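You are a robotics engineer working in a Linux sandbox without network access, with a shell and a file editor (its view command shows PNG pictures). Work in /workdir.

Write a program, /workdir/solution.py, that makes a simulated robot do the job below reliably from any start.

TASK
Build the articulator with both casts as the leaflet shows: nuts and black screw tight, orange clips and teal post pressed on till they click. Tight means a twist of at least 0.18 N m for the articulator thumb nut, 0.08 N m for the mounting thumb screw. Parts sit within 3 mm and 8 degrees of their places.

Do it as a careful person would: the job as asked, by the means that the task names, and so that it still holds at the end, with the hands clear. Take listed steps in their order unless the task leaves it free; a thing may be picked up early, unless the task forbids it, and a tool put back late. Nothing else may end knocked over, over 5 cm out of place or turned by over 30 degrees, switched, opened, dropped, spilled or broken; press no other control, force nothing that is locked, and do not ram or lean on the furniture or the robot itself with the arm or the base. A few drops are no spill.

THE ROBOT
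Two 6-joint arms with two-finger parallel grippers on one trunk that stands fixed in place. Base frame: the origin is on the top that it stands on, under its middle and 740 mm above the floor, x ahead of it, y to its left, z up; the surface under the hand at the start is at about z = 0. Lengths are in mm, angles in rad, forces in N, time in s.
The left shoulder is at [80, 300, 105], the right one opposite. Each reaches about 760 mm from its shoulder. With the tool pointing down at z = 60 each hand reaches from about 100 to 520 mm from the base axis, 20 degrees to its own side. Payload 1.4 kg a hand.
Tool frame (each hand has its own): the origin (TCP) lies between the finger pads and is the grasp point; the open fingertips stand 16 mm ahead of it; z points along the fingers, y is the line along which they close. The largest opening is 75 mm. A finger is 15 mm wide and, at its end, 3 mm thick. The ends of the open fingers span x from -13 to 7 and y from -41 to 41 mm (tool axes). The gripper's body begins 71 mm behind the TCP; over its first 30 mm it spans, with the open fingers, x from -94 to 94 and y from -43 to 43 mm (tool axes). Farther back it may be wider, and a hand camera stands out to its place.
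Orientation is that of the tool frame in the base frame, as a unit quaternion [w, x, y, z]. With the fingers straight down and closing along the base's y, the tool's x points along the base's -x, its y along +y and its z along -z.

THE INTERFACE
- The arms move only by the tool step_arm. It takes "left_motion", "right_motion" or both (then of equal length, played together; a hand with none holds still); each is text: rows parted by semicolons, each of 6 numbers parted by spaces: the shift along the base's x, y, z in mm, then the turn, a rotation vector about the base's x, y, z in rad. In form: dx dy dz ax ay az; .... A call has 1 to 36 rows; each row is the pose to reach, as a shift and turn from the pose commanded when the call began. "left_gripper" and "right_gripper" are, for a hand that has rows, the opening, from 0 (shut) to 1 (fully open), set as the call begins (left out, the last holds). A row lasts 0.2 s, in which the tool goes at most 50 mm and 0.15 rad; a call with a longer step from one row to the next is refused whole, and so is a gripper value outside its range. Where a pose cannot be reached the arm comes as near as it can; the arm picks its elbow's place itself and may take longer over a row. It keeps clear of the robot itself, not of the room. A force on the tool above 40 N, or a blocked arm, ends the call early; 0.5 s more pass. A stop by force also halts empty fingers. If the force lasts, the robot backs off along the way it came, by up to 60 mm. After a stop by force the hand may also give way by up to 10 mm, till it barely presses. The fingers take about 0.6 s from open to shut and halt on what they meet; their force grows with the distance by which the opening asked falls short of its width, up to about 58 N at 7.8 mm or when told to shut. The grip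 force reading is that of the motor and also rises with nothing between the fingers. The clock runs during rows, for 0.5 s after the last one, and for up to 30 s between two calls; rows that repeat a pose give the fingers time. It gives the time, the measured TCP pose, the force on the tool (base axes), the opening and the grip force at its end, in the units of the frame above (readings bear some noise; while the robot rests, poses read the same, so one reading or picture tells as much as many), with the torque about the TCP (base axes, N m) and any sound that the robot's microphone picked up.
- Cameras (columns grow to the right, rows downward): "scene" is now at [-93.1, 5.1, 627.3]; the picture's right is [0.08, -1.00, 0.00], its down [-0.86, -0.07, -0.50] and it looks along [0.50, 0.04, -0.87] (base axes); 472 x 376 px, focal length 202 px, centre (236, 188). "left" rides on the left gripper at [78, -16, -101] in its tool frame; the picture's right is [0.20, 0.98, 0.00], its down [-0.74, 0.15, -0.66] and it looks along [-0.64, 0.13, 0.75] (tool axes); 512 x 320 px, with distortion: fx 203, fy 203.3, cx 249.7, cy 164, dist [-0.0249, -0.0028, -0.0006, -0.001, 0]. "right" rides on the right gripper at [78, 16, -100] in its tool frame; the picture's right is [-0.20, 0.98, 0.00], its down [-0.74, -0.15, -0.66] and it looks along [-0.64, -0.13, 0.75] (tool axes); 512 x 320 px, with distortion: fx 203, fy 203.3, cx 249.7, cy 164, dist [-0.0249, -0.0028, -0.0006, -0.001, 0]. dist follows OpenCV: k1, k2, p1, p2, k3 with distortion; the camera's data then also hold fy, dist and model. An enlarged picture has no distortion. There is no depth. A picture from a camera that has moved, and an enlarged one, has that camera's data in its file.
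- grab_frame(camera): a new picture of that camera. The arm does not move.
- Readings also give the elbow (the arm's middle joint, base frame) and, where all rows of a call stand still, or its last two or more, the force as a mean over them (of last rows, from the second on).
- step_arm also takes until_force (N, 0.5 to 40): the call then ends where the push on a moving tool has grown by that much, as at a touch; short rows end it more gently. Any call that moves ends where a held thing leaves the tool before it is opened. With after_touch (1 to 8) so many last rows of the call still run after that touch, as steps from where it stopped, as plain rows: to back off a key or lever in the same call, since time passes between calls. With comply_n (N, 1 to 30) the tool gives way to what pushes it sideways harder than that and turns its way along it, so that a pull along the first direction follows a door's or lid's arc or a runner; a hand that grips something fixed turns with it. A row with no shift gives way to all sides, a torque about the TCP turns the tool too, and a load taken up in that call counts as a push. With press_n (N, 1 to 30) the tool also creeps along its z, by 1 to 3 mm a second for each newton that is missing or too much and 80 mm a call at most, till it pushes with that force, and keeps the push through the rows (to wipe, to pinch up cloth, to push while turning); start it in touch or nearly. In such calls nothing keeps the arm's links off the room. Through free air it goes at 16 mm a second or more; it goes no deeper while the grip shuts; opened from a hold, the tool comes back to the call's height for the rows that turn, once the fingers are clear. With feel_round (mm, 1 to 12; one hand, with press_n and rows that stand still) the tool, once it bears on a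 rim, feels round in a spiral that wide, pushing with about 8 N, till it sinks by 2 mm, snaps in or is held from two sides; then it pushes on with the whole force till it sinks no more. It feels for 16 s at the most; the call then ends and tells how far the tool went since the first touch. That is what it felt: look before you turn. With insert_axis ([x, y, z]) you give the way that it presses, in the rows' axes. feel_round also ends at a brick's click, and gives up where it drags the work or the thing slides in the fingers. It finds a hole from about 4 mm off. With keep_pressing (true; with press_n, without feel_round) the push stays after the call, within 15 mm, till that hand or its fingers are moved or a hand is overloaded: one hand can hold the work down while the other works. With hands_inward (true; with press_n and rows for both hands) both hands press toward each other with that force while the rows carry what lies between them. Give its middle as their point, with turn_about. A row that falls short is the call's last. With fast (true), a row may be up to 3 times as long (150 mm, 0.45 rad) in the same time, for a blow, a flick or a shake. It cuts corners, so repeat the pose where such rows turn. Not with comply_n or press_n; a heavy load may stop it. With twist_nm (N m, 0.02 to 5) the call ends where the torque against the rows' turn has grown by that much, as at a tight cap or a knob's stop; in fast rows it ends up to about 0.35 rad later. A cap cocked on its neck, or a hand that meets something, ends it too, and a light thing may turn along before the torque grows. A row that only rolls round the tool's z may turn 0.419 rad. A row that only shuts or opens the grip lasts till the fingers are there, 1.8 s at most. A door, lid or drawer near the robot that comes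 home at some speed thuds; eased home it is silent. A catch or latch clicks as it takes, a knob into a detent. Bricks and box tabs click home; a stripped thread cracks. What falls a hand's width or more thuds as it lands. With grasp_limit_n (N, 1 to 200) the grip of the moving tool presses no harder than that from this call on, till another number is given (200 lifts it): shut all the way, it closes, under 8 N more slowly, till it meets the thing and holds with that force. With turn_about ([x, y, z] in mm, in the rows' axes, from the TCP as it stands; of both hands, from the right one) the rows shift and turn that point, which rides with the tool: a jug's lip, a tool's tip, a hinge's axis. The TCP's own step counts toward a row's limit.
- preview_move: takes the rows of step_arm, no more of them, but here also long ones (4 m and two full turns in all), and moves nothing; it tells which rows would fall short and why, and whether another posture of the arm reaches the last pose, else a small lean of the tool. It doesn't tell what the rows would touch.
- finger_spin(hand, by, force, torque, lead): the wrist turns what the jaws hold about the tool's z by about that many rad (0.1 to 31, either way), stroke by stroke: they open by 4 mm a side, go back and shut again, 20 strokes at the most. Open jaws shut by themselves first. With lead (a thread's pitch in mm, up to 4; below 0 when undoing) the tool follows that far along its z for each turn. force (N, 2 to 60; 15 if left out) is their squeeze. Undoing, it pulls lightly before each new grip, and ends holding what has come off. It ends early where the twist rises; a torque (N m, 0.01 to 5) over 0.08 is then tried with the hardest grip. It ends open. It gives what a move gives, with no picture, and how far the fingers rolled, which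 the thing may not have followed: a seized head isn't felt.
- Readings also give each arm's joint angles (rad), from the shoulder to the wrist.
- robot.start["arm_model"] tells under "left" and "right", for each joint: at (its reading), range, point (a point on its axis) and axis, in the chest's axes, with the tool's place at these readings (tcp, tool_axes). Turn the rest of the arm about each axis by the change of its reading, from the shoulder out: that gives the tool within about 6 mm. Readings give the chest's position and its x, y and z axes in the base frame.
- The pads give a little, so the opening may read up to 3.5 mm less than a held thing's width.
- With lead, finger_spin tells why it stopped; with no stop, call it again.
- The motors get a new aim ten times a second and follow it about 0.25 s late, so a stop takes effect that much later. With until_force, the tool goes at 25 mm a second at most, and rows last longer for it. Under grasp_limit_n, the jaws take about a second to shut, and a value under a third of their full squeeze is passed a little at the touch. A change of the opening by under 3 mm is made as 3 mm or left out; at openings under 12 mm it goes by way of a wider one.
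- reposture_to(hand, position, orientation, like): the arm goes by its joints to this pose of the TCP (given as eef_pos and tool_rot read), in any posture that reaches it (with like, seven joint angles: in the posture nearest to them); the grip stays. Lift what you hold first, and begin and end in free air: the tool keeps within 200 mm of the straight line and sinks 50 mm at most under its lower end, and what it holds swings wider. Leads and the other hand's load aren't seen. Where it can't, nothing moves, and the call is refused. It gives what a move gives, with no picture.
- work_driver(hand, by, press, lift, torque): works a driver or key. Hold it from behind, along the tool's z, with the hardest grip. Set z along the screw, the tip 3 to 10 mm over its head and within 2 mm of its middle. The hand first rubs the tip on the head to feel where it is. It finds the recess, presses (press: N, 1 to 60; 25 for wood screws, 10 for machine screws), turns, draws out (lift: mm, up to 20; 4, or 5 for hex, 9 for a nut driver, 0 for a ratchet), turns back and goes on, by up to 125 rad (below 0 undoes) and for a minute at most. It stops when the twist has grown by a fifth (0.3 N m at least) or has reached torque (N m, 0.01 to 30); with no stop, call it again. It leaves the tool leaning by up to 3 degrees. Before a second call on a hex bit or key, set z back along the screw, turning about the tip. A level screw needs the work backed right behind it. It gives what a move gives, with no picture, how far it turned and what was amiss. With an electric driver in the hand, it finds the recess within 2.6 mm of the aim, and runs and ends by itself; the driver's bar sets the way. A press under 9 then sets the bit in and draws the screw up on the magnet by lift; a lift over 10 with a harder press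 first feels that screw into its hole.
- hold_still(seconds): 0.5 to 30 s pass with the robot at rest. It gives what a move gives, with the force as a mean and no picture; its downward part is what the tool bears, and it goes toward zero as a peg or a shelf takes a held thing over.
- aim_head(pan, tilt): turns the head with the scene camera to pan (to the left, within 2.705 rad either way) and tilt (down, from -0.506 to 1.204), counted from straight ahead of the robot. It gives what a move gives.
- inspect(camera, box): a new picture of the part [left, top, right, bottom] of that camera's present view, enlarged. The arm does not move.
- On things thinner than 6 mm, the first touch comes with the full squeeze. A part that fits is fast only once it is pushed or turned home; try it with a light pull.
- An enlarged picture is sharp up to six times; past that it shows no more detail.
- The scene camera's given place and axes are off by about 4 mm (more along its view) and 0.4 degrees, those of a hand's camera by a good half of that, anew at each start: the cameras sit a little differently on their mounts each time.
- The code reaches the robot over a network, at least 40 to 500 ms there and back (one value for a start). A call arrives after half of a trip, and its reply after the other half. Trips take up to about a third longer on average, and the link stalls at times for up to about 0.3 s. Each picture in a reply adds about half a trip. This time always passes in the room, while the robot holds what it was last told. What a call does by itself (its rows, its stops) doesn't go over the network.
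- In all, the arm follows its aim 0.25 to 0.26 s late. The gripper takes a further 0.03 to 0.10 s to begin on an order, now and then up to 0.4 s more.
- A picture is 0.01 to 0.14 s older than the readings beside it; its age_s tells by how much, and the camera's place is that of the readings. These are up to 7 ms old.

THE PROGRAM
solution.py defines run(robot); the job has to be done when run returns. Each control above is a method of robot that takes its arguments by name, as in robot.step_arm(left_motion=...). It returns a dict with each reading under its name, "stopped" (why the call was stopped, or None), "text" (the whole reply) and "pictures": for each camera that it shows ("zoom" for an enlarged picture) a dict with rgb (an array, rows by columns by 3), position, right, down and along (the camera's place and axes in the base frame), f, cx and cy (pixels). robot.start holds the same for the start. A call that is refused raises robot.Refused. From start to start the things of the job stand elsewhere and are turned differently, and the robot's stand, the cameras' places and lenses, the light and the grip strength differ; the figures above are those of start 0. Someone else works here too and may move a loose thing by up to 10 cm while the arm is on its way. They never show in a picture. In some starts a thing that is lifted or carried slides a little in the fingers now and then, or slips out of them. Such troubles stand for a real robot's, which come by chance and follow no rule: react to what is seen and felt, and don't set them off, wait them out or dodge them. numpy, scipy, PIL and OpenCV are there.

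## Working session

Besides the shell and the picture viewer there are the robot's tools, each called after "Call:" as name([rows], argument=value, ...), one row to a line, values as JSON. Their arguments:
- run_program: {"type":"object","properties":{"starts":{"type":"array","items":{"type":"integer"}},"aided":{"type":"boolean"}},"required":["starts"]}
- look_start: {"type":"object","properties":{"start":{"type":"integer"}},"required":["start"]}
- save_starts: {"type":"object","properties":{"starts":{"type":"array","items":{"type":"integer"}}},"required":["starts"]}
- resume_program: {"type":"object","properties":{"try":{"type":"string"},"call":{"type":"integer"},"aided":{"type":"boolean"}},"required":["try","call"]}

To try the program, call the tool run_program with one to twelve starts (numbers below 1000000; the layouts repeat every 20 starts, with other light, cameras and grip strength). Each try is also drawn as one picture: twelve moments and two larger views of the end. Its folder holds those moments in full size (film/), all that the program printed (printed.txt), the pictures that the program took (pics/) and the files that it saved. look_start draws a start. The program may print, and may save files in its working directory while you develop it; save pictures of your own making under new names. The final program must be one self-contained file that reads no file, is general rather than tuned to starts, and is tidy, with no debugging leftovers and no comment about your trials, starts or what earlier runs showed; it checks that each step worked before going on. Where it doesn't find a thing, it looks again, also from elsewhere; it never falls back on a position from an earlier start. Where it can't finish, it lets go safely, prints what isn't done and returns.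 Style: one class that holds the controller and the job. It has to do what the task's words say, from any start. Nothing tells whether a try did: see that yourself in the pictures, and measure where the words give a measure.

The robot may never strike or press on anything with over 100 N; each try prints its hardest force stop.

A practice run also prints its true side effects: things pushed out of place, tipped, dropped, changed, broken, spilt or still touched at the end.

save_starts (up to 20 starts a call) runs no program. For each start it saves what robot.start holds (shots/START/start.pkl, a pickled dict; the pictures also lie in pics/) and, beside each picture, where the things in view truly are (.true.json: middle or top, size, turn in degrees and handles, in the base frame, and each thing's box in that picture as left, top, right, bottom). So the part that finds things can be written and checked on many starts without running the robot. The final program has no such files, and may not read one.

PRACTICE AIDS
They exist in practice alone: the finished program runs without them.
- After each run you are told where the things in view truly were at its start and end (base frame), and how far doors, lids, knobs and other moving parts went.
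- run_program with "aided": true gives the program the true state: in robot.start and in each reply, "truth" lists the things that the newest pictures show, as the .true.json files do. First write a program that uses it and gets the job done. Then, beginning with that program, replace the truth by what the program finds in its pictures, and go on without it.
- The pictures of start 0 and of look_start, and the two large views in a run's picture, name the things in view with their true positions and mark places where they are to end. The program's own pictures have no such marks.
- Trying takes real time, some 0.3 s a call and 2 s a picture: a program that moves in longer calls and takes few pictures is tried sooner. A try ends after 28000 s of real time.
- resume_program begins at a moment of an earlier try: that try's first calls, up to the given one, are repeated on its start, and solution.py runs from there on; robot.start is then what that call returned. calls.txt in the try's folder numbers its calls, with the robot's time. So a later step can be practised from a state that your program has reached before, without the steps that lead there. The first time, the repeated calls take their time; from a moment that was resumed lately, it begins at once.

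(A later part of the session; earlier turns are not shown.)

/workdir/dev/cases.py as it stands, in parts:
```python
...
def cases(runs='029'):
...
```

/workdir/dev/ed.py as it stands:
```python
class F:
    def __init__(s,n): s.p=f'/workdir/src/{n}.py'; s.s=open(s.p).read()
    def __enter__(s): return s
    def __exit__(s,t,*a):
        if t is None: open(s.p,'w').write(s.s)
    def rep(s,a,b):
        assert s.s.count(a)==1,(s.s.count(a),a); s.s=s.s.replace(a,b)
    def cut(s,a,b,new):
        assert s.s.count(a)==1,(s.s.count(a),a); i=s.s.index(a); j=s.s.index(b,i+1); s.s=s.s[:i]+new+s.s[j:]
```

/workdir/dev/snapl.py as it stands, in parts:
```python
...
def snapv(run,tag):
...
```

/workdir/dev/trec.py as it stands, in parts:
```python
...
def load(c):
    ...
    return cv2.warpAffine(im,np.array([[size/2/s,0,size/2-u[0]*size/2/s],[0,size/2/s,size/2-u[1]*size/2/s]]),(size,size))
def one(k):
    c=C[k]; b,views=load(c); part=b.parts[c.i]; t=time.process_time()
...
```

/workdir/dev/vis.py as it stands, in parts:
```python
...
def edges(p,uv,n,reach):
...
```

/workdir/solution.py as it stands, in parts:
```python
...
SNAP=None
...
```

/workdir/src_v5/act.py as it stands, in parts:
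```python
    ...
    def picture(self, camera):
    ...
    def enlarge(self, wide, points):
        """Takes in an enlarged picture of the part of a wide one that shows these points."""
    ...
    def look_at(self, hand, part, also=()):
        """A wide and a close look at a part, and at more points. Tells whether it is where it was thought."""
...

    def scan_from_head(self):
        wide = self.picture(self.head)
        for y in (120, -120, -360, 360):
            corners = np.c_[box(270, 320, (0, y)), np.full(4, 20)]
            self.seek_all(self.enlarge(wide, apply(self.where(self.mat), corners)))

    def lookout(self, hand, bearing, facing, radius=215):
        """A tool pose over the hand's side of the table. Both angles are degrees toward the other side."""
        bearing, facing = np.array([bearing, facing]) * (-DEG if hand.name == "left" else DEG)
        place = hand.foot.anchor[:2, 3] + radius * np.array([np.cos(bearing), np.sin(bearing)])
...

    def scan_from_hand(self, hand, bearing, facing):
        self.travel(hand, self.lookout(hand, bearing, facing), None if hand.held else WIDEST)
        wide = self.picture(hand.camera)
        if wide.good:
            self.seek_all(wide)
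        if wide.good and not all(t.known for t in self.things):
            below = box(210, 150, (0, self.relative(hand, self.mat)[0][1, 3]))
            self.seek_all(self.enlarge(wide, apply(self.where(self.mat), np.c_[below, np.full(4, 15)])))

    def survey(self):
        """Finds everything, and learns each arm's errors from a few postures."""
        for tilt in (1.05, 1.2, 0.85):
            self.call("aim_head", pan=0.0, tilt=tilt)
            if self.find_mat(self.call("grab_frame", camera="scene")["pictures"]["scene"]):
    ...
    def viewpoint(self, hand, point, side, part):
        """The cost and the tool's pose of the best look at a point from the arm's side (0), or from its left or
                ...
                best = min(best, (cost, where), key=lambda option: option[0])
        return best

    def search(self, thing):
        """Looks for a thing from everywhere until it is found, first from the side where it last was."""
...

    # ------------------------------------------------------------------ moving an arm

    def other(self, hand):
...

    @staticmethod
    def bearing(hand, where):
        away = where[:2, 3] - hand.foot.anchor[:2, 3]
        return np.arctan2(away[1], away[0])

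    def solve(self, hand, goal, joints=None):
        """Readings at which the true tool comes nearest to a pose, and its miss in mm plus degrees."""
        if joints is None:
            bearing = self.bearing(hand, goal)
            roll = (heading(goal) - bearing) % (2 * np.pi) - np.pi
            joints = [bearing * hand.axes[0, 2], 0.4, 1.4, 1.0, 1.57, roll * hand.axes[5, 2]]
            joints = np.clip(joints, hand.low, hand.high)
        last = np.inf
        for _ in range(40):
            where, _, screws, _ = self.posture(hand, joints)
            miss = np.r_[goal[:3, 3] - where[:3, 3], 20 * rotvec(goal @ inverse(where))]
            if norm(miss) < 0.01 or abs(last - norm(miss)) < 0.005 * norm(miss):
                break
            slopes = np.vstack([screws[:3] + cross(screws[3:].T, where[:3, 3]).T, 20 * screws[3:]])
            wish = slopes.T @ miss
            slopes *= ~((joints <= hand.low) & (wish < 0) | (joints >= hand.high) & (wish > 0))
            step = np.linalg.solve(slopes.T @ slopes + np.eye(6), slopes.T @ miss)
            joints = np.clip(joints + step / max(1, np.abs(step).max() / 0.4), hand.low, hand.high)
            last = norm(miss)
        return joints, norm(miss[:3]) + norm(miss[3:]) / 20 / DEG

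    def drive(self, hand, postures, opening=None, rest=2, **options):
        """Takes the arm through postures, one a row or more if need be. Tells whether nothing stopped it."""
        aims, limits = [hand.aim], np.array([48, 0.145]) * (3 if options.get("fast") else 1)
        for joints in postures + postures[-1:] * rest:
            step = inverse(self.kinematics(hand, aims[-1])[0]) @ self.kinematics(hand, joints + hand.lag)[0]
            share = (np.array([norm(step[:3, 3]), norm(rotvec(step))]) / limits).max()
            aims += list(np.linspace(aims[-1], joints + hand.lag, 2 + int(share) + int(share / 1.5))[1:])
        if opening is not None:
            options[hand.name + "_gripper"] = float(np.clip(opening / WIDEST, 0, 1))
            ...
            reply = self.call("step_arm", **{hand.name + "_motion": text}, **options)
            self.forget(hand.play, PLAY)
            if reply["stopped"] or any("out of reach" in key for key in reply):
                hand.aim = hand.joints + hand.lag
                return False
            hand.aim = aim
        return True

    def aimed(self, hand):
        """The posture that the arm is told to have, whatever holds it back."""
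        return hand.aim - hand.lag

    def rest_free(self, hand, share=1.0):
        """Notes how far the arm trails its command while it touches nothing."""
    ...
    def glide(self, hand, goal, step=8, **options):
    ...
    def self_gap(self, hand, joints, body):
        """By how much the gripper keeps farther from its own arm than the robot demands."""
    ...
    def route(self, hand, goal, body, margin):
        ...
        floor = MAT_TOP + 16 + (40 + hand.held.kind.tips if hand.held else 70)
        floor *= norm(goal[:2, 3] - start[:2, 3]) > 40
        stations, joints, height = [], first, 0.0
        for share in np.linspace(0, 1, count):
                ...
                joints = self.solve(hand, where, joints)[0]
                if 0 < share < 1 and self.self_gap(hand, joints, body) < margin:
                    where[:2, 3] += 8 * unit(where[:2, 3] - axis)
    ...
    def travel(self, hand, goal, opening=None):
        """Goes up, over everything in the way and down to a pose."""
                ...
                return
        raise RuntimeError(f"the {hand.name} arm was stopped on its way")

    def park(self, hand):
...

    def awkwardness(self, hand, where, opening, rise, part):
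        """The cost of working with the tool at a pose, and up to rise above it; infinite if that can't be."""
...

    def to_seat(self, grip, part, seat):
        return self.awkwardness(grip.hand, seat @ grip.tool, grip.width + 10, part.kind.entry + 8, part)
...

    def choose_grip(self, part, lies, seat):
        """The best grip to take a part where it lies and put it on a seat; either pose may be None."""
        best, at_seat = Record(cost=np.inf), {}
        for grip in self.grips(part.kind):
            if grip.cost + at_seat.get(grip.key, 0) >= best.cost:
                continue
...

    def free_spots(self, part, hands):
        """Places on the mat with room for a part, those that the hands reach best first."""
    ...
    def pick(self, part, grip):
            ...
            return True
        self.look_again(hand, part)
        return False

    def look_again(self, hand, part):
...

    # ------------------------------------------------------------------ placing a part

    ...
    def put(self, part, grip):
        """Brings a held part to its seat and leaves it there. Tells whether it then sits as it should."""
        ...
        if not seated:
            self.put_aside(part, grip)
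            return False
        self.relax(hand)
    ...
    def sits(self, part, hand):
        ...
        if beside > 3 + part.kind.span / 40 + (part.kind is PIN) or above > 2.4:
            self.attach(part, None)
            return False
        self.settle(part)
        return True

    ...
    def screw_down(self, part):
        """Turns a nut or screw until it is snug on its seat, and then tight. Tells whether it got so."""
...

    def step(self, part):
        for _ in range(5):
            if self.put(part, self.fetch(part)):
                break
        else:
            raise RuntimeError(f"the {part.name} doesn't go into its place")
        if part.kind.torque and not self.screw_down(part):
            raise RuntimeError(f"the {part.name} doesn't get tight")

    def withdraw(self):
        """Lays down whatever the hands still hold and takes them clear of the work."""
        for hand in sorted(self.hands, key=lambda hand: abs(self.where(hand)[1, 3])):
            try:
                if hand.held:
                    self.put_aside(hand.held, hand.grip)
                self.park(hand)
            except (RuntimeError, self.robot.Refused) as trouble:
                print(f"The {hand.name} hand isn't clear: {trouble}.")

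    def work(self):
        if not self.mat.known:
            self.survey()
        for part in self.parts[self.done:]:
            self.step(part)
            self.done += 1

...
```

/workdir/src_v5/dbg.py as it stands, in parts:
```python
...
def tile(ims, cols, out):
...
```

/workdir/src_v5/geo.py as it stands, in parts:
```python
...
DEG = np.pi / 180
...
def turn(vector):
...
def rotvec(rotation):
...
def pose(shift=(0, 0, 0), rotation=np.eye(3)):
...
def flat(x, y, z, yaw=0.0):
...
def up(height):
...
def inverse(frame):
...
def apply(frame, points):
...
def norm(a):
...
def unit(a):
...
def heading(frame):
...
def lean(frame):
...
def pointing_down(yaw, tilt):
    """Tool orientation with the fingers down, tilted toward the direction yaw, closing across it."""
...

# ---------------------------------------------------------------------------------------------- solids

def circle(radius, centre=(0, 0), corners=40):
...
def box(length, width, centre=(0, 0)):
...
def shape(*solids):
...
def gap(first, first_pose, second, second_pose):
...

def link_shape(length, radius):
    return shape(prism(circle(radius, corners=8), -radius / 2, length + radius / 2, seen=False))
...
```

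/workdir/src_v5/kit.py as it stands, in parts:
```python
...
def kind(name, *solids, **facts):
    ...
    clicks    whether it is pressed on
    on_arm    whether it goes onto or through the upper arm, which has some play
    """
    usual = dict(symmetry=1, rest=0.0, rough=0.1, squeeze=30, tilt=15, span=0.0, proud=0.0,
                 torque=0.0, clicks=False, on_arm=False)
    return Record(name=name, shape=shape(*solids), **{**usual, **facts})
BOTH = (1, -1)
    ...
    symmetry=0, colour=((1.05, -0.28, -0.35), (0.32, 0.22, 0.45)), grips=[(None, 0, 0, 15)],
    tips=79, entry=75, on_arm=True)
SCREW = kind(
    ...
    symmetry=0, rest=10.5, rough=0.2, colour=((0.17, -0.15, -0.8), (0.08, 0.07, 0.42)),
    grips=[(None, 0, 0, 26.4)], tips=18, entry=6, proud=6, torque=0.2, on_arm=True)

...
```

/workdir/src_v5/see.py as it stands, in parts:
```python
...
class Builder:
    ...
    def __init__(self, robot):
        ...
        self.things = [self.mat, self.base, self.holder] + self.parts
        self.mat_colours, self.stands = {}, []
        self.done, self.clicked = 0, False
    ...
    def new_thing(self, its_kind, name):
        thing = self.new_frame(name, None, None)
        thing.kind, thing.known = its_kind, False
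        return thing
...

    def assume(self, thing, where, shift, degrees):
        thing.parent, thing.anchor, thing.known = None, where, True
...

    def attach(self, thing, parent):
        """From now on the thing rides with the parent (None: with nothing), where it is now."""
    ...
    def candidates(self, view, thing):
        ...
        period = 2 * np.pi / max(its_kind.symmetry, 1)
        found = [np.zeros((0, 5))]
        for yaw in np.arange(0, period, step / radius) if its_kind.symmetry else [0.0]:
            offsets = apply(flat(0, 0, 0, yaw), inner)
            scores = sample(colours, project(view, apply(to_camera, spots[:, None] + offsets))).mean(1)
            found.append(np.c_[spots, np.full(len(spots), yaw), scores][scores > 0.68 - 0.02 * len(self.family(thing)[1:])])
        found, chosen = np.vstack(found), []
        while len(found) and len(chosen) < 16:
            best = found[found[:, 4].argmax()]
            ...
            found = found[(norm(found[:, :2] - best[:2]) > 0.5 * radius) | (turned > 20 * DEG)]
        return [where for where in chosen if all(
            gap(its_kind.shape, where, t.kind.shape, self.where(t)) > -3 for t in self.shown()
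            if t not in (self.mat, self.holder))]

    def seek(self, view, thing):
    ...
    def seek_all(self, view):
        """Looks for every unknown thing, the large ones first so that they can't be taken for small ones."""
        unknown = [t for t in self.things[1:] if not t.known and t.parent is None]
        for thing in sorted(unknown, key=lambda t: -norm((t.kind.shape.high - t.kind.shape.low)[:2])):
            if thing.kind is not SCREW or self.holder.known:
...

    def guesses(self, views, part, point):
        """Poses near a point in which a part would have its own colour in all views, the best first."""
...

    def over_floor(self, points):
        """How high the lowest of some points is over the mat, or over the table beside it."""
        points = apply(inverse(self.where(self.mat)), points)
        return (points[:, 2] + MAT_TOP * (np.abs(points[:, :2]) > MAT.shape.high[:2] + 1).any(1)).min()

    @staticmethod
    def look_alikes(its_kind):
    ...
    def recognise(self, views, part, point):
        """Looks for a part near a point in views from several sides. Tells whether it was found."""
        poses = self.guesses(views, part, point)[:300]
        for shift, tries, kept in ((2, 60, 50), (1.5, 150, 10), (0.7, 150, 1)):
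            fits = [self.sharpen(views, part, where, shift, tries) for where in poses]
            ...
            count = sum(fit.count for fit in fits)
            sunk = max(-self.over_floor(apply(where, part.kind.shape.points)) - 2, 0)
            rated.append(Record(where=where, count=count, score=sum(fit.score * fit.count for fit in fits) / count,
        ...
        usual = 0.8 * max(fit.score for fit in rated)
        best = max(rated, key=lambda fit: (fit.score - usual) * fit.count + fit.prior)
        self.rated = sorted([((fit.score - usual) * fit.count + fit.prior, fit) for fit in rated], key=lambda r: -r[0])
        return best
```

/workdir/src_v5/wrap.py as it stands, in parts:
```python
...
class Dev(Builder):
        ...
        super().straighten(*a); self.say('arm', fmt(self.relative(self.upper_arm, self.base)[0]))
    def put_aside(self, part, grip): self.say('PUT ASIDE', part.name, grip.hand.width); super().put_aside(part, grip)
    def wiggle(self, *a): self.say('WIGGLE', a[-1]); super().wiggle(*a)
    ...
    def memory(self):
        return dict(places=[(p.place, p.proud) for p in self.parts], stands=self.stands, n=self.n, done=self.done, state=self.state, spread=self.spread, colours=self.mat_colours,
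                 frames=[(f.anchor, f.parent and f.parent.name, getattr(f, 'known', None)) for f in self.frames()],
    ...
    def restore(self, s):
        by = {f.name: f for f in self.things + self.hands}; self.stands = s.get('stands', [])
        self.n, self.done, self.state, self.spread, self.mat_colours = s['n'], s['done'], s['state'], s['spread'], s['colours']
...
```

```bash
cd /workdir && cat > /tmp/e1.py <<'E'
exec(open('/workdir/dev/ed.py').read())
with F('geo') as f:
    f.rep('''# ---------------------------------------------------------------------------------------------- solids
''','''def raised(tool, height):
    """A tool pose drawn back by so much, as nearly straight up as the gap between the fingers allows."""
    return pose(height * unit([0, 0, 1] - tool[2, 1] * tool[:3, 1])) @ tool


# ---------------------------------------------------------------------------------------------- solids
''')
    f.rep('''def link_shape(length, radius):''','''def outmost(gripper):
    """A gripper's corners in its tool frame, with the soft fingertips, and how much each may hang lower than
    thought."""
    corners = np.vstack([solid.vertices for solid in gripper.solids])
    corners[corners[:, 2] > 13, 2] = 16
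    return corners, 0.035 * (16 - corners[:, 2])


def link_shape(length, radius):''')
with F('kit') as f:
    f.rep('''    on_arm    whether it goes onto or through the upper arm, which has some play
''','''    on_arm    whether it goes onto or through the upper arm, which has some play
    stands    whether it can be stood on its foot
''')
    f.rep("torque=0.0, clicks=False, on_arm=False)","torque=0.0, clicks=False, on_arm=False, stands=True)")
    f.rep("tips=79, entry=75, on_arm=True)","tips=79, entry=75, on_arm=True, stands=False)")
    f.rep("torque=0.2, on_arm=True)","torque=0.2, on_arm=True, stands=False)")
with F('see') as f:
    f.rep("self.mat_colours, self.stands = {}, []","self.mat_colours, self.trestles, self.balked = {}, [], []")
    f.rep("thing.kind, thing.known = its_kind, False","thing.kind, thing.known, thing.fallen = its_kind, False, False")
    f.rep('''    def assume(self, thing, where, shift, degrees):''','''    def jostle(self, part, across, down, degrees):
        """Allows for a part having slid on what it lies on, and having turned about the vertical."""
        level = pose(part.kind.shape.middle, self.where(part)[:3, :3].T)
        self.loosen(part, (across, across, down), (3 * down, 3 * down, degrees), level)

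    def assume(self, thing, where, shift, degrees):''')
    f.rep('''    def attach(self, thing, parent):''','''    def lose(self, part, fallen):
        """Notes that a part has to be looked for again, and whether it may then lie anyhow."""
        self.assume(part, self.where(part), (0, 0, 0), (0, 0, 0))
        part.known, part.fallen = False, part.fallen or fallen

    def attach(self, thing, parent):''')
    f.rep('''        return [where for where in chosen if all(
            gap(its_kind.shape, where, t.kind.shape, self.where(t)) > -3 for t in self.shown()
            if t not in (self.mat, self.holder))]
''','''        return self.vacant(thing, chosen)

    def vacant(self, thing, poses):
        """Those of a thing's poses in which it isn't inside another."""
        others = [(t.kind.shape, self.where(t)) for t in self.shown() if t not in (self.mat, self.holder, thing)]
        return [where for where in poses if all(gap(thing.kind.shape, where, *other) > -3 for other in others)]
''')
    f.rep("while len(found) and len(chosen) < 16:","while len(found) and len(chosen) < 24:")
    f.rep('''            found.append(np.c_[spots, np.full(len(spots), yaw), scores][scores > 0.68 - 0.02 * len(self.family(thing)[1:])])
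''','''            found.append(np.c_[spots, np.full(len(spots), yaw), scores][scores > enough])
''')
    f.rep('''        found = [np.zeros((0, 5))]
''','''        found, enough = [np.zeros((0, 5))], 0.7 - 0.02 * len(self.family(thing))
''')
    f.rep('''        """Looks for every unknown thing, the large ones first so that they can't be taken for small ones."""
        unknown = [t for t in self.things[1:] if not t.known and t.parent is None]
''','''        """Looks for every unknown thing that should stand upright, the large ones first so that they can't be
        taken for small ones."""
        unknown = [t for t in self.things[1:] if not (t.known or t.fallen or t.parent)]
''')
    f.rep('''    def guesses(self, views, part, point):''','''    def glimpse(self, views, part, tried):
        """The point of the table, away from those tried, that most surely has a part's colour in some views."""
        grid, votes = self.hull(views, (40, -600, 6), (480, 600, 40), 4)
        votes = uniform_filter(votes, int(np.clip(part.kind.shape.size.min() / 4, 2, 4)))
        for point in tried:
            votes[norm(grid[..., :2] - point[:2]) < 45] = -np.inf
        votes -= norm(grid[..., :2] - tried[0][:2]) / 300 if tried else 0
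        return grid.reshape(-1, 3)[votes.argmax()]

    def guesses(self, views, part, point):''')
    f.cut('''    def over_floor(self, points):''','''    @staticmethod
    def look_alikes''','''    def over_floor(self, points):
        """How high some points are over the mat, or over the table beside it."""
        points = apply(inverse(self.where(self.mat)), points)
        return points[:, 2] + MAT_TOP * (np.abs(points[:, :2]) > MAT.shape.high[:2] + 3).any(1)

''')
    f.rep("self.over_floor(apply(where, part.kind.shape.points)) - 2","self.over_floor(apply(where, part.kind.shape.points)).min() - 2")
    f.rep('''        """Looks for a part near a point in views from several sides. Tells whether it was found."""
        poses = self.guesses(views, part, point)[:300]
''','''        """The likeliest pose of a part near a point, from views from several sides, and its score on edges."""
        poses = self.vacant(part, self.guesses(views, part, point)[:300])
        if not poses:
            return Record(score=0.0)
''')
    f.cut('''        best = max(rated, key=lambda fit: (fit.score - usual)''','''        return best''','''        return max(rated, key=lambda fit: (fit.score - usual) * fit.count + fit.prior)
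''')
    f.rep('''fit.count + fit.prior)
        return best''','''fit.count + fit.prior)''')
with F('act') as f:
    f.cut('''    def scan_from_head(self):''','''    def lookout(''','''    def scan_from_head(self):
        wide, views = self.picture(self.head), []
        for y in (120, -120, -360, 360):
            corners = np.c_[box(300, 320, (0, y)), np.full(4, 20)]
            views.append(self.enlarge(wide, apply(self.where(self.mat), corners)))
            self.seek_all(views[-1])
        return views

''')
    f.cut('''    def scan_from_hand(self''','''    def survey(''','''    def scan_from_hand(self, hand, bearing, facing):
        self.travel(hand, self.lookout(hand, bearing, facing), None if hand.held else WIDEST)
        views = [self.picture(hand.camera)]
        if not views[0].good:
            return []
        self.seek_all(views[0])
        if not all(t.known for t in self.things):
            below = box(210, 150, (0, self.relative(hand, self.mat)[0][1, 3]))
            views.append(self.enlarge(views[0], apply(self.where(self.mat), np.c_[below, np.full(4, 15)])))
            self.seek_all(views[1])
        return views

''')
    f.cut('''    def search(self, thing):''','''    # ------------------------------------------------------------------ moving an arm''','''    def examine(self, part, point):
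        """Looks from three sides for a part that may lie anyhow near a point. Tells whether it was found."""
        self.assume(part, pose(point - part.kind.shape.middle), (0, 0, 0), (0, 0, 0))
        part.known, views = False, []
        plans = [(hand, [self.viewpoint(hand, point, side, part) for side in (1, 0, -1)]) for hand in self.hands]
        hand, plan = min(plans, key=lambda pair: sum(min(cost, 60) for cost, _ in pair[1]))
        self.park(self.other(hand))
        around = point + np.c_[circle(min(part.kind.shape.radius, 60) + 45, corners=8), np.zeros(8)]
        for where in (where for cost, where in plan if cost < np.inf):
            self.travel(hand, where, WIDEST)
            views.append(self.remember(self.enlarge(self.picture(hand.camera), around), part))
        found = self.recognise(views, part, point) if views else Record(score=0.0)
        if found.score > 0.48:
            self.assume(part, found.where, (0, 0, 0), (0, 0, 0))
            self.jostle(part, 1, 0.5, 2)
            part.known = self.look_at(hand, part)
        return part.known

    def search(self, thing):
        """Looks for a thing from everywhere until it is found, first where it last was."""
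        if thing.known:
            return
        views, tried = [], [] if thing.anchor is None else [np.r_[apply(thing.anchor, thing.kind.shape.middle)[:2], 18]]
        if thing.fallen and self.examine(thing, tried[0]):
            return
        hands = self.hands[::-1 if tried and tried[0][1] < 0 else 1]
        for lookouts in (((-25, -90), (0, 90), (40, 90)), ((20, -70), (0, 0), (55, 55), (-45, -45), (-30, 60))):
            for hand in hands:
                self.park(self.other(hand))
                for angles in lookouts:
                    views += [self.remember(view, thing) for view in self.scan_from_hand(hand, *angles)]
                    if thing.known:
                        return
            self.park(hands[1])
            views += [self.remember(view, thing) for view in self.scan_from_head()]
            for _ in range(5 * (thing in self.parts and not thing.known)):
                tried.append(self.glimpse(views, thing, tried if thing.fallen else []))
                thing.fallen = True
                if self.examine(thing, tried[-1]):
                    break
            if thing.known:
                return
        raise RuntimeError(f"the {thing.name} isn't to be found")

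''')
    f.rep('''            self.forget(hand.play, PLAY)
            if reply["stopped"] or any("out of reach" in key for key in reply):
                hand.aim = hand.joints + hand.lag
                return False
            hand.aim = aim
        return True
''','''            self.forget(hand.play, PLAY)
            stopped = reply["stopped"] or any("out of reach" in key for key in reply)
            hand.aim = hand.joints + hand.lag if stopped else aim
            if hand.held and hand.width < 4:
                part, hand.held = hand.held, None
                self.lose(part, True)
                raise InterruptedError(f"the {part.name} slipped from the fingers")
            if stopped:
                return False
        return True
''')
    f.rep('''        floor *= norm(goal[:2, 3] - start[:2, 3]) > 40
''','''        floor *= norm(goal[:2, 3] - start[:2, 3]) > 40 or norm(rotvec(goal @ inverse(start))) > 20 * DEG
        nearest = min(190, norm(start[:2, 3] - axis), norm(goal[:2, 3] - axis)) - 1
''')
    f.rep('''                if 0 < share < 1 and self.self_gap(hand, joints, body) < margin:''',
          '''                if 0 < share < 1 and (norm(where[:2, 3] - axis) < nearest or self.self_gap(hand, joints, body) < margin):''')
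    f.rep('''        raise RuntimeError(f"the {hand.name} arm was stopped on its way")''','''        self.balked.append((hand, goal))
        raise InterruptedError(f"the {hand.name} arm was stopped on its way")''')
    f.cut('''    def awkwardness(self''','''    def to_seat(''','''    def floor_gap(self, where, body):
        corners, sag = outmost(body)
        return (self.over_floor(apply(where, corners)) - sag).min()

    def overhang(self, where, body, part):
        """How far a gripper reaches toward the leaflets behind the mat, beyond both the mat and a part."""
        on_mat = inverse(self.where(self.mat))
        corners = apply(on_mat @ where, outmost(body)[0])
        farthest = apply(on_mat @ self.where(part), part.kind.shape.points)[:, 0].max()
        return max((corners[:, 0] - corners[:, 2] / 3).max() - max(farthest, 115), 0)

    def awkwardness(self, hand, where, opening, rise, part):
        """The cost of working with the tool at a pose, and up to rise above it; infinite if that can't be."""
        body, stretch = self.gripper(hand, opening), norm(where[:2, 3] - hand.foot.anchor[:2, 3])
        overhang = self.overhang(where, body, part)
        if (norm(where[:2, 3] - self.other(hand).foot.anchor[:2, 3]) < 220 or overhang > 25
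                or self.floor_gap(where, body) < -1):
            return np.inf
        joints, miss = self.solve(hand, where)
        if miss > 0.3:
            return np.inf
        higher, miss = self.solve(hand, up(rise) @ where, joints)
        if miss > 0.3:
            return np.inf
        to_itself = min(self.self_gap(hand, joints, body), self.self_gap(hand, higher, body))
        held, hand.held = hand.held, None
        gaps = np.r_[self.gaps(hand, where, body, (part, self.mat)), to_itself + 8]
        hand.held = held
        if gaps.min() < 0.5:
            return np.inf
        slack = np.minimum(np.minimum(joints, higher) - hand.low, hand.high - np.maximum(joints, higher))
        balks = sum(its_hand is hand and norm((failed - where)[:2, 3]) < 12
                    and norm(rotvec(failed @ inverse(where))) < 12 * DEG for its_hand, failed in self.balked)
        return ((np.maximum(12 - gaps, 0) ** 2).sum() / 20 + 150 * (np.maximum(0.25 - slack, 0) ** 2).sum()
                + 0.3 * joints[5] ** 2 + (stretch / 350) ** 2 + overhang ** 2 / 15 + 3 * max(2 - to_itself, 0)
                + 30 * balks)

    def to_take(self, grip, part, where):
        tool = where @ grip.tool
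        if tool[2, 2] > -0.5:
            return np.inf
        return self.awkwardness(grip.hand, tool, grip.width + 18, 40, part) + 60 * tool[2, 1] ** 2

''')
    f.rep('''    def choose_grip(self, part, lies, seat):
        """The best grip to take a part where it lies and put it on a seat; either pose may be None."""
        best, at_seat = Record(cost=np.inf), {}
        for grip in self.grips(part.kind):
''','''    @staticmethod
    def pinches(its_kind, lies):
        """Each way for the fingers to close on a part: a frame in it whose y is that line, and the width."""
        body, level = its_kind.shape, np.arctan2(lies[2, 1], lies[2, 0])
        for direction, x, y, width in its_kind.grips:
            for yaw in level + np.arange(0, 360, 15) * DEG if direction is None else [direction * DEG]:
                yield flat(x, y, body.middle[2], yaw), width
        for sign, (axis, width) in product(BOTH, (([0, 0, 90 * DEG], body.size[0]), ([90 * DEG, 0, 0], body.size[2]))):
            if width < 63:
                yield pose(body.middle, turn(sign * np.array(axis))), width

    def odd_grips(self, part, lies):
        """Each way to take a part from above however it lies, with the fingertips as low as they can go."""
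        for (pinch, width), tilt in product(self.pinches(part.kind, lies), range(-175, 181, 5)):
            tool = lies @ pinch @ pose(rotation=pointing_down(0, tilt * DEG)) @ pose((1, 0, -16))
            if tool[2, 2] > -0.6 or abs(tool[2, 1]) > 0.45:
                continue
            for hand in self.hands:
                depth = min(self.floor_gap(tool, self.gripper(hand, width + 18)) - 1.2, 6)
                in_part = inverse(lies) @ raised(tool, -depth)
                if depth > -2.5 and gap(self.gripper(hand, width + 4), in_part, part.kind.shape, np.eye(4)) > 0:
                    yield Record(hand=hand, tool=in_part, width=width, tilt=tilt, cost=max(2 - depth, 0) ** 2 / 3,
                                 key=(hand.name, in_part.tobytes()))

    def choose_grip(self, part, lies, seat):
        """The best grip to take a part where it lies and put it on a seat; either pose may be None.
        What can't be stood up first is held at a steeper slant if need be."""
        best, at_seat, grips = Record(cost=np.inf), {}, list(self.grips(part.kind))
        if not part.kind.stands and part.fallen:
            for grip in self.odd_grips(part, lies):
                grip.cost += ((grip.tilt - 15) / 15) ** 2
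                grips += [grip] * (abs(grip.tilt) < 65 and abs(grip.tool[2, 1]) < 0.1)
        for grip in grips:
''')
    f.cut('''    def free_spots(self''','''    # ------------------------------------------------------------------ placing a part''','''    def room(self, part, where):
        taken = [(t.kind.shape, self.where(t)) for t in self.things[1:] if t.anchor is not None and t is not part]
        return min(gap(part.kind.shape, where, *other) for other in taken + self.trestles)

    def free_spots(self, part, hands):
        """Places on the mat with room for a part, those that the hands reach best first."""
        spots = [self.where(self.mat) @ flat(x, y, 0) for x in range(-70, 71, 35) for y in range(-400, 401, 40)]
        spots = [spot for spot in spots if self.room(part, spot) > 24]
        return sorted(spots, key=lambda spot: sum((norm((spot - h.foot.anchor)[:2, 3]) - 280) ** 2 for h in hands))

    def to_lay(self, grip, part, where):
        return self.to_take(grip, part, where) if self.room(part, where) > 15 else np.inf

    def changeover(self, part, seat):
        """A grip and a free pose on the mat to bring a part to, from where it is easily taken to its seat."""
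        first, second = self.choose_grip(part, self.where(part), None), self.choose_grip(part, None, seat)
        best = np.inf, first, None
        if first.cost + second.cost == np.inf:
            return best
        for spot in self.free_spots(part, (first.hand, second.hand))[:6]:
            poses = [spot @ flat(0, 0, 0, degrees * DEG) for degrees in range(0, 360, 30)]
            down, again = (np.array([self.to_lay(grip, part, where) for where in poses]) for grip in (first, second))
            alike = part.kind.symmetry or len(poses)
            costs = first.cost + second.cost + down + np.tile(again.reshape(alike, -1).min(0), alike)
            if costs.min() < best[0]:
                best = costs.min(), first, poses[costs.argmin()]
        return best

    def stances(self, part, grip):
        """Costs and poses in which a held part touches a floor at the origin and can be let go, with the hand
        tilted along x. It should come to rest upright, else on its side, and topple little to get there."""
        body, (corners, sag) = part.kind.shape, outmost(self.gripper(grip.hand, grip.width + 10))
        topples = np.arctan2(body.size[:2].min() / 2, body.middle[2]) * part.kind.stands
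        found = []
        for tilt, roll in product(range(-60, 61, 5), (0, 45, -45)):
            where = pose(rotation=turn([roll * DEG, 0, 0]) @ pointing_down(0, tilt * DEG) @ grip.tool[:3, :3].T)
            where[:3, 3] = -apply(where, body.middle)
            where[2, 3] -= apply(where, body.points)[:, 2].min()
            slant = lean(where) / DEG
            if part.kind in (SLEEVE, WAX):
                slant = min(slant, 180 - slant)
            cost = min(40 + 1.5 * abs(slant - 90), 80 + 1.5 * (180 - slant))
            if slant * DEG < topples - 7 * DEG:
                cost = 25 * slant * DEG / topples
            if (apply(where @ grip.tool, corners)[:, 2] - sag).min() > -0.5:
                found.append((cost + abs(roll) / 4, where))
        return sorted(found, key=lambda stance: stance[0])

    def place_to_lay(self, part, grip, spots):
        """The cost and pose of the best way to lay down a held part. The hand is tilted sideways if it can be,
        with room to take the part again tilted the other way."""
        best = np.inf, None
        for (cost, stance), spot, degrees in product(self.stances(part, grip)[:3], spots, (90, -90, 60, -60, 0)):
            cost += (90 - abs(degrees)) / 6
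            if cost < best[0]:
                yaw = self.bearing(grip.hand, spot) + degrees * DEG
                where = spot @ flat(0, 0, 0, yaw - heading(spot)) @ stance
                cost += self.to_lay(grip, part, where)
                if cost < best[0] and lean(stance) > 60 * DEG:
                    again = pose(spot[:3, 3] + [0, 0, 25], pointing_down(yaw, -35 * DEG * np.sign((stance @ grip.tool)[0, 2])))
                    cost += min(self.awkwardness(grip.hand, again, grip.width + 18, 0, part), 25)
                best = min(best, (cost, where), key=lambda option: option[0])
        return best

    def turnover(self, part):
        """A grip and a pose on the mat to bring a part to, so that it lies more nearly upright or at least free."""
        lies, best, options = self.where(part), (np.inf, None, None), []
        spots = {hand.name: self.free_spots(part, [hand])[:10] for hand in self.hands}
        for grip in self.odd_grips(part, lies):
            options += [(grip.cost + cost, grip) for cost, _ in self.stances(part, grip)[:1]]
        takes = []
        for least, grip in sorted(options, key=lambda option: option[0]):
            if len(takes) < 6 or least < takes[5][0]:
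                grip.cost += self.to_take(grip, part, lies)
                takes = sorted(takes + [(least + grip.cost, grip)], key=lambda take: take[0])
        for least, grip in takes[:6]:
            if least < np.inf:
                cost, where = self.place_to_lay(part, grip, spots[grip.hand.name])
                best = min(best, (grip.cost + cost, grip, where), key=lambda option: option[0])
        return best

    # ------------------------------------------------------------------ taking a part

    def plan(self, part, direct):
        """A grip on a part, and the pose to lay it down in first if that grip isn't one to build it in with."""
        seat = self.seat(part)
        grip, spot = self.choose_grip(part, self.where(part), seat), None
        cost = grip.cost
        if cost > 25 and part.kind.stands and not direct:
            detour = self.changeover(part, seat)
            if detour[0] + 10 < cost:
                cost, grip, spot = detour
        if cost == np.inf:
            cost, grip, spot = self.turnover(part)
        if cost == np.inf:
            raise RuntimeError(f"no hand can take the {part.name}")
        return grip, spot

    def fetch(self, part):
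        """Takes a part, if need be by way of free spots, so that it can be brought to its place."""
        detours = 0
        for _ in range(14):
            self.search(self.base)
            self.search(part)
            grip, spot = self.plan(part, detours > 3)
            if self.pick(part, grip):
                if spot is None:
                    return grip
                detours += 1
                self.set_down(part, grip, spot)
        raise RuntimeError(f"the {part.name} couldn't be taken")

    def pick(self, part, grip):
        hand, tool = grip.hand, self.where(part) @ grip.tool
        self.park(self.other(hand))
        above = apply(self.where(part), part.kind.shape.points)[:, 2].max() - apply(tool, [0, 0, 16])[2] + 20
        self.travel(hand, raised(tool, above), grip.width + 18)
        self.jostle(part, 1.5, 0, 2)
        if self.near(part, grip, 2) and self.near(part, grip, 0) and self.grasp(part, grip):
            if part.kind in (SLEEVE, ARM) and not part.fallen:
                self.trestles.append((part.kind.shape, self.where(part)))
            return True
        self.balked.append((hand, tool))
        self.look_again(hand, part)
        return False

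    def look_again(self, hand, part):
        """Backs off from a part that isn't where it was thought to be, and looks for it round there."""
        self.lose(part, False)
        self.travel(hand, raised(self.where(hand), 50), WIDEST)
        if not part.fallen:
            self.seek(self.picture(hand.camera), part)

    def near(self, part, grip, height):
        """Looks at a part again, and if it is still there brings the open fingers to height over the grip."""
        self.jostle(part, 0.4, 0.1 * part.fallen, 0.5)
        if not self.look_at(grip.hand, part):
            return False
        self.rest_free(grip.hand)
        return self.glide(grip.hand, raised(self.where(part) @ grip.tool, height), 6)

    def holds(self, grip):
        return abs(grip.hand.width - grip.width + 1) < 4.5

    def grasp(self, part, grip):
        hand = grip.hand
        self.drive(hand, [self.aimed(hand)], 0, rest=8, grasp_limit_n=part.kind.squeeze)
        if self.holds(grip):
            hand.held, hand.grip = part, grip
            self.jostle(part, 1, 0.25, 2)
            self.attach(part, hand)
            if self.look_at(hand, part):
                return True
        self.let_go(grip)
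        return False

    def let_go(self, grip):
        hand = grip.hand
        if hand.held:
            self.attach(hand.held, None)
        hand.held = None
        self.drive(hand, [self.aimed(hand)], grip.width + 10, rest=4)

    def carrying(self, part, where):
        """The tool's pose that puts a held part at a pose."""
        return where @ inverse(self.relative(part, part.parent)[0])

    def still_held(self, part, grip, also=()):
        """Looks at the part in the fingers, in which it may have moved a little."""
        self.loosen(part, (0.3, 0.1, 0.3), (0.2, 0.6, 0.2), inverse(part.anchor) @ up(8))
        return self.holds(grip) and self.look_at(grip.hand, part, also)

    def set_down(self, part, grip, spot):
        hand = grip.hand
        self.travel(hand, self.carrying(part, up(12) @ spot))
        self.still_held(part, grip)
        self.glide(hand, self.carrying(part, up(-4) @ spot), 3)
        self.let_go(grip)
        self.assume(part, spot, (2, 2, 0.05), (0.05, 0.05, 2))
        if lean(spot) > 3 * DEG or not self.look_at(hand, part):
            self.lose(part, True)
            self.glide(hand, raised(self.where(hand), 25), 4)

    def put_aside(self, hand):
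        """Lays down what a hand holds, to be looked for afresh."""
        part, grip = hand.held, hand.grip
        spot = self.place_to_lay(part, grip, self.free_spots(part, [hand])[:12])[1]
        if spot is None:
            raise RuntimeError(f"there is no place to lay down the {part.name}")
        self.set_down(part, grip, spot)
        self.lose(part, True)

''')
    f.rep("self.put_aside(part, grip)\n            return False","self.put_aside(hand)\n            return False")
    f.rep('''            self.look_again(hand, part)
            return False
        beside, above''','''            self.lose(part, True)
            return False
        beside, above''')
    f.rep('''            self.attach(part, None)
            return False
        self.settle''','''            self.attach(part, None)
            part.fallen = True
            return False
        self.settle''')
    f.cut('''    def step(self, part):''','''    def work(self):''','''    def step(self, part):
        """Builds in one part, beginning again where something goes wrong on the way."""
        for _ in range(7):
            try:
                for hand in self.hands:
                    if hand.held:
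                        self.put_aside(hand)
                if part.parent is self.base or self.put(part, self.fetch(part)):
                    if not part.kind.torque or self.screw_down(part):
                        return
            except InterruptedError as trouble:
                print(f"Trying again: {trouble}.")
        raise RuntimeError(f"the {part.name} doesn't go into its place")

    def withdraw(self):
        """Lays down whatever the hands still hold and takes them clear of the work."""
        for hand in sorted(self.hands, key=lambda hand: abs(self.where(hand)[1, 3])):
            try:
                if hand.held:
                    self.put_aside(hand)
                self.park(hand)
            except (RuntimeError, InterruptedError, self.robot.Refused) as trouble:
                print(f"The {hand.name} hand isn't clear: {trouble}.")

''')
    f.rep('''        except (RuntimeError, self.robot.Refused) as trouble:
            print(f"Giving up''','''        except (RuntimeError, InterruptedError, self.robot.Refused) as trouble:
            print(f"Giving up''')
with F('wrap') as f:
    f.rep("def put_aside(self, part, grip): self.say('PUT ASIDE', part.name, grip.hand.width); super().put_aside(part, grip)",
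'''def put_aside(self, hand): self.say('PUT ASIDE', hand.held.name, hand.width); super().put_aside(hand)
    def turnover(self, part):
        t = time.process_time(); c, g, w = r = super().turnover(part)
        if g is None: self.say('NO TURNOVER'); self.snapshot(f'nt{self.n}')
        else:
            T = self.where(part) @ g.tool; U = w @ g.tool
            self.say('TURNOVER', part.name, f'cost {c:.0f}', g.hand.name, 'w', round(g.width), 'lean', round(lean(self.where(part)) / DEG), '->', round(lean(w) / DEG), 'tilts', round(180 - lean(T) / DEG), round(180 - lean(U) / DEG), 'to', w[:2, 3].round(), f'{time.process_time() - t:.0f}s')
        return r
    def recognise(self, views, part, point):
        r = super().recognise(views, part, point)
        self.say('RECOGNISE', part.name, len(views), point[:2].round(), f'score {r.score:.2f}', *((apply(r.where, (part.kind.shape.low + part.kind.shape.high) / 2).round(), 'lean', round(lean(r.where) / DEG)) if r.score else ()))
        return r
    def remember(self, view, part):
        if SNAP is not False and hasattr(self.robot, 'step_arm'): self.keep(view, f'z{self.n}_{len(self.log)}_{int(view.focal[0])}_{id(view) % 997}')
        return super().remember(view, part)
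    def keep(self, view, tag):
        pickle.dump(dict(self.memory(), view={k: v.name if k == 'camera' else {} if k in ('hits', 'gradients') else np.uint8(v) if k == 'rgb' else v for k, v in vars(view).items() if k != 'image'}), open(f'snap_{tag}.pkl', 'wb'))''')
    f.rep("stands=self.stands,","stands=self.trestles, fallen=[t.fallen for t in self.things],")
    f.rep("self.stands = s.get('stands', [])","self.trestles = s.get('stands', [])\n        for t, v in zip(self.things, s.get('fallen', [])): t.fallen = v")
    f.rep("if SNAP is not False and hasattr(self.robot, 'step_arm'): self.keep(view, f'z{self.n}_{len(self.log)}_{int(view.focal[0])}_{id(view) % 997}')","if hasattr(self.robot, 'step_arm'): self.nv += 1; self.keep(view, f'z{self.n}_{self.nv}')")
E
python3 /tmp/e1.py && python3 dev/make.py && cat dev/load.py dev/dropview.py | head -30
```

```text
import pickle,sys,time,os,json,glob
exec(''.join(open(f'/workdir/src/{n}.py').read() for n in('geo','kit','see','act','dbg') if os.path.exists(f'/workdir/src/{n}.py')))
exec(open('/workdir/dev/snapl.py').read())
import sys
NAMES={SLEEVE:'sleeve',BRIDGE:'bridge',NUT:'nut',LOWER_PLATE:'lower mounting',TABLE:'pin table',LOWER_CAST:'lower study',WAX:'wax',UPPER_CAST:'upper study',UPPER_PLATE:'upper mounting',ARM:'upper arm',CLIP:'clip',POST:'post',PIN:'incisal',SCREW:'screw'} if 0 else dict(zip([k.name for k in (SLEEVE,BRIDGE,NUT,LOWER_PLATE,TABLE,LOWER_CAST,WAX,UPPER_CAST,UPPER_PLATE,ARM,CLIP,POST,PIN,SCREW)],'sleeve,bridge,thumb nut,lower mounting,pin table,lower study,wax,upper study,upper mounting,upper arm,clip,post,incisal,screw'.split(',')))
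def truth(run,tag):
    d=glob.glob(f'/workdir/runs/{run}*')[0]; T=pickle.load(open(f'{d}/snap_{tag}.pkl','rb'))['truth']
    return T['things'] if isinstance(T,dict) else T
def crop(b,v,p,half=45,size=250):
    q=apply(inverse(b.where(v.camera)),p); u=project(v,q); s=half*v.focal[0]/q[2]
    M=np.array([[size/2/s,0,size/2-u[0]*size/2/s],[0,size/2/s,size/2-u[1]*size/2/s]])
    return cv2.warpAffine(np.uint8(v.rgb),M,(size,size),flags=cv2.INTER_CUBIC)
if __name__=='__main__' and len(sys.argv)>1:
    ims=[]
    for f in sorted(glob.glob('/workdir/runs/028_*/snap_z*.pkl'),key=lambda f:int(f.split('snap_z')[1].split('_')[0])):
        run=f.split('/')[3]; tag=f.split('snap_')[1][:-4]; i=int(tag[1:].split('_')[0])
        if str(i) not in sys.argv[1].split(','): continue
        b,v=snapv(run,tag); part=b.parts[i]; h=b.where(v.camera.parent)
        ts=[t for t in truth(run,tag) if NAMES[part.kind.name] in t['name']]
        if not ts: continue
        t=min(ts,key=lambda t:norm(np.array(t['centre'][:2])-h[:2,3]))
        im=crop(b,v,np.array(t['centre']),max(25,max(t['size'])*.65)); cv2.putText(im,f"{run[-1]} {tag} t{t['tilt']}",(3,14),0,.5,(255,255,0),1); ims.append(im)
    tile(ims,6,'/tmp/m.png')
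```

```bash
cd /workdir && cat > /tmp/e2.py <<'E'
exec(open('/workdir/dev/ed.py').read())
with F('see') as f:
    f.cut('''    def glimpse(self''','''    def guesses(''','''    def glimpse(self, views, part, near, tried):
        """The point over the table, away from those tried, that most surely has a part's colour in some views."""
        grid, votes = self.hull(views, (40, -600, 6), (480, 600, 40), 4)
        votes = uniform_filter(votes, int(np.clip(part.kind.shape.size.min() / 4, 2, 4)))
        for point in tried:
            votes[norm(grid[..., :2] - point[:2]) < 45] = -np.inf
        return grid.reshape(-1, 3)[(votes - norm(grid - near) / 400).argmax()]

''')
with F('act') as f:
    f.cut('''        views, tried = [], [] if''','''        for lookouts in''','''        last = np.r_[apply(self.where(self.mat if thing.anchor is None else thing), thing.kind.shape.middle)[:2], 18]
        if thing.fallen and self.examine(thing, last):
            return
        hands, views, tried = self.hands[::1 if last[1] > 0 else -1], [], [last] * thing.fallen
''')
    f.rep('''                tried.append(self.glimpse(views, thing, tried if thing.fallen else []))
                thing.fallen = True
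''','''                tried.append(self.glimpse(views, thing, last, tried))
''')
    f.rep('''            part.known = self.look_at(hand, part)
''','''            part.fallen, part.known = True, self.look_at(hand, part)
''')
E
python3 /tmp/e2.py && cat > dev/tplan.py <<'E'
exec(open('/workdir/dev/trec.py').read().split("def one(")[0])
import io,contextlib
C=cases()
def one(k):
    c=C[k]; b,views=load(c); part=b.parts[c.i]; out=io.StringIO()
    with contextlib.redirect_stdout(out):
        pt=c.point if part.kind is not PIN else c.true
        f=f'/tmp/rec_{k}.pkl'
        if os.path.exists(f): r=pickle.load(open(f,'rb'))
        else:
            r=Builder.recognise(b,views,part,pt)
            far=np.array([[90,0,0],[-90,0,0],[0,90,0],[0,-90,0]])[k%4]*(1.4 if part.kind in(ARM,BRIDGE,PIN) else 1)
            r2=Builder.recognise(b,views,part,c.true*[1,1,0]+far+[0,0,18]); r.fp=r2.score; r.fpd=norm((r2.where-r.where)[:3,3]) if r2.score else 0
            o=[p for p in b.parts if p.known and p.kind is not part.kind and norm(b.where(p)[:2,3]-pt[:2])>110]; o=o[k%len(o)]
            _,v2=load(c); v2=[b.remember(v,o) for v in [snapv(c.run,t)[1] for t in c.z]] if 0 else None
            vs=[]
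            for tag in c.z:
                bb,v=snapv(c.run,tag); bb.assume(bb.parts[c.i],r.where,(0,0,0),(0,0,0)); vs.append(bb.remember(v,bb.parts[b.parts.index(o)]))
            r.fo=(o.name,Builder.recognise(bb,vs,bb.parts[b.parts.index(o)],c.point).score)
            pickle.dump(r,open(f,'wb'))
        b.assume(part,r.where,(0,0,0),(0,0,0)); part.fallen=True
        for kd in (POST,PIN,SCREW): kd.on_arm=False
        t=time.process_time()
        try: g,spot=b.plan(part,False)
        except RuntimeError as e: print(e)
    L=[l.split('] ',1)[-1] for l in out.getvalue().splitlines()]
    L=[l for l in L if not l.startswith(('no grip','changeover inf'))]
    return f"{k} {c.name[:9]} s{r.score:.2f} fp{r.fp:.2f}/{r.fpd:.0f} {r.fo[0][:9]}:{r.fo[1]:.2f} L{lean(r.where)/DEG:.0f} {time.process_time()-t:.0f}s "+(L[-1].split(')',1)[-1] if L else '')[:80]
if __name__=='__main__':
    import multiprocessing as mp; cv2.setNumThreads(1); os.chdir('/tmp')
    ks=[int(x) for x in sys.argv[1].split(',')] if len(sys.argv)>1 else [k for k,c in enumerate(C) if c.true is not None and norm(c.true[:2]-c.point[:2])<42]
    print('\n'.join(mp.get_context('fork').Pool(2).map(one,ks,1)))
E
OMP_NUM_THREADS=1 OPENBLAS_NUM_THREADS=1 timeout 575 python3 dev/tplan.py
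```

```text
multiprocessing.pool.RemoteTraceback: 
"""
Traceback (most recent call last):
  File "/workdir/dev/tplan.py", line 24, in one
    try: g,spot=b.plan(part,False)
                ~~~~~~^^^^^^^^^^^^
  File "<string>", line 1543, in plan
  File "<string>", line 37, in choose_grip
  File "<string>", line 1442, in choose_grip
TypeError: can't multiply sequence by non-int of type 'numpy.bool'
"""

The above exception was the direct cause of the following exception:

Traceback (most recent call last):
  File "/workdir/dev/tplan.py", line 32, in <module>
    print('\n'.join(mp.get_context('fork').Pool(2).map(one,ks,1)))
                    ~~~~~~~~~~~~~~~~~~~~~~~~~~~~~~~~~~^^^^^^^^^^
TypeError: can't multiply sequence by non-int of type 'numpy.bool'
```

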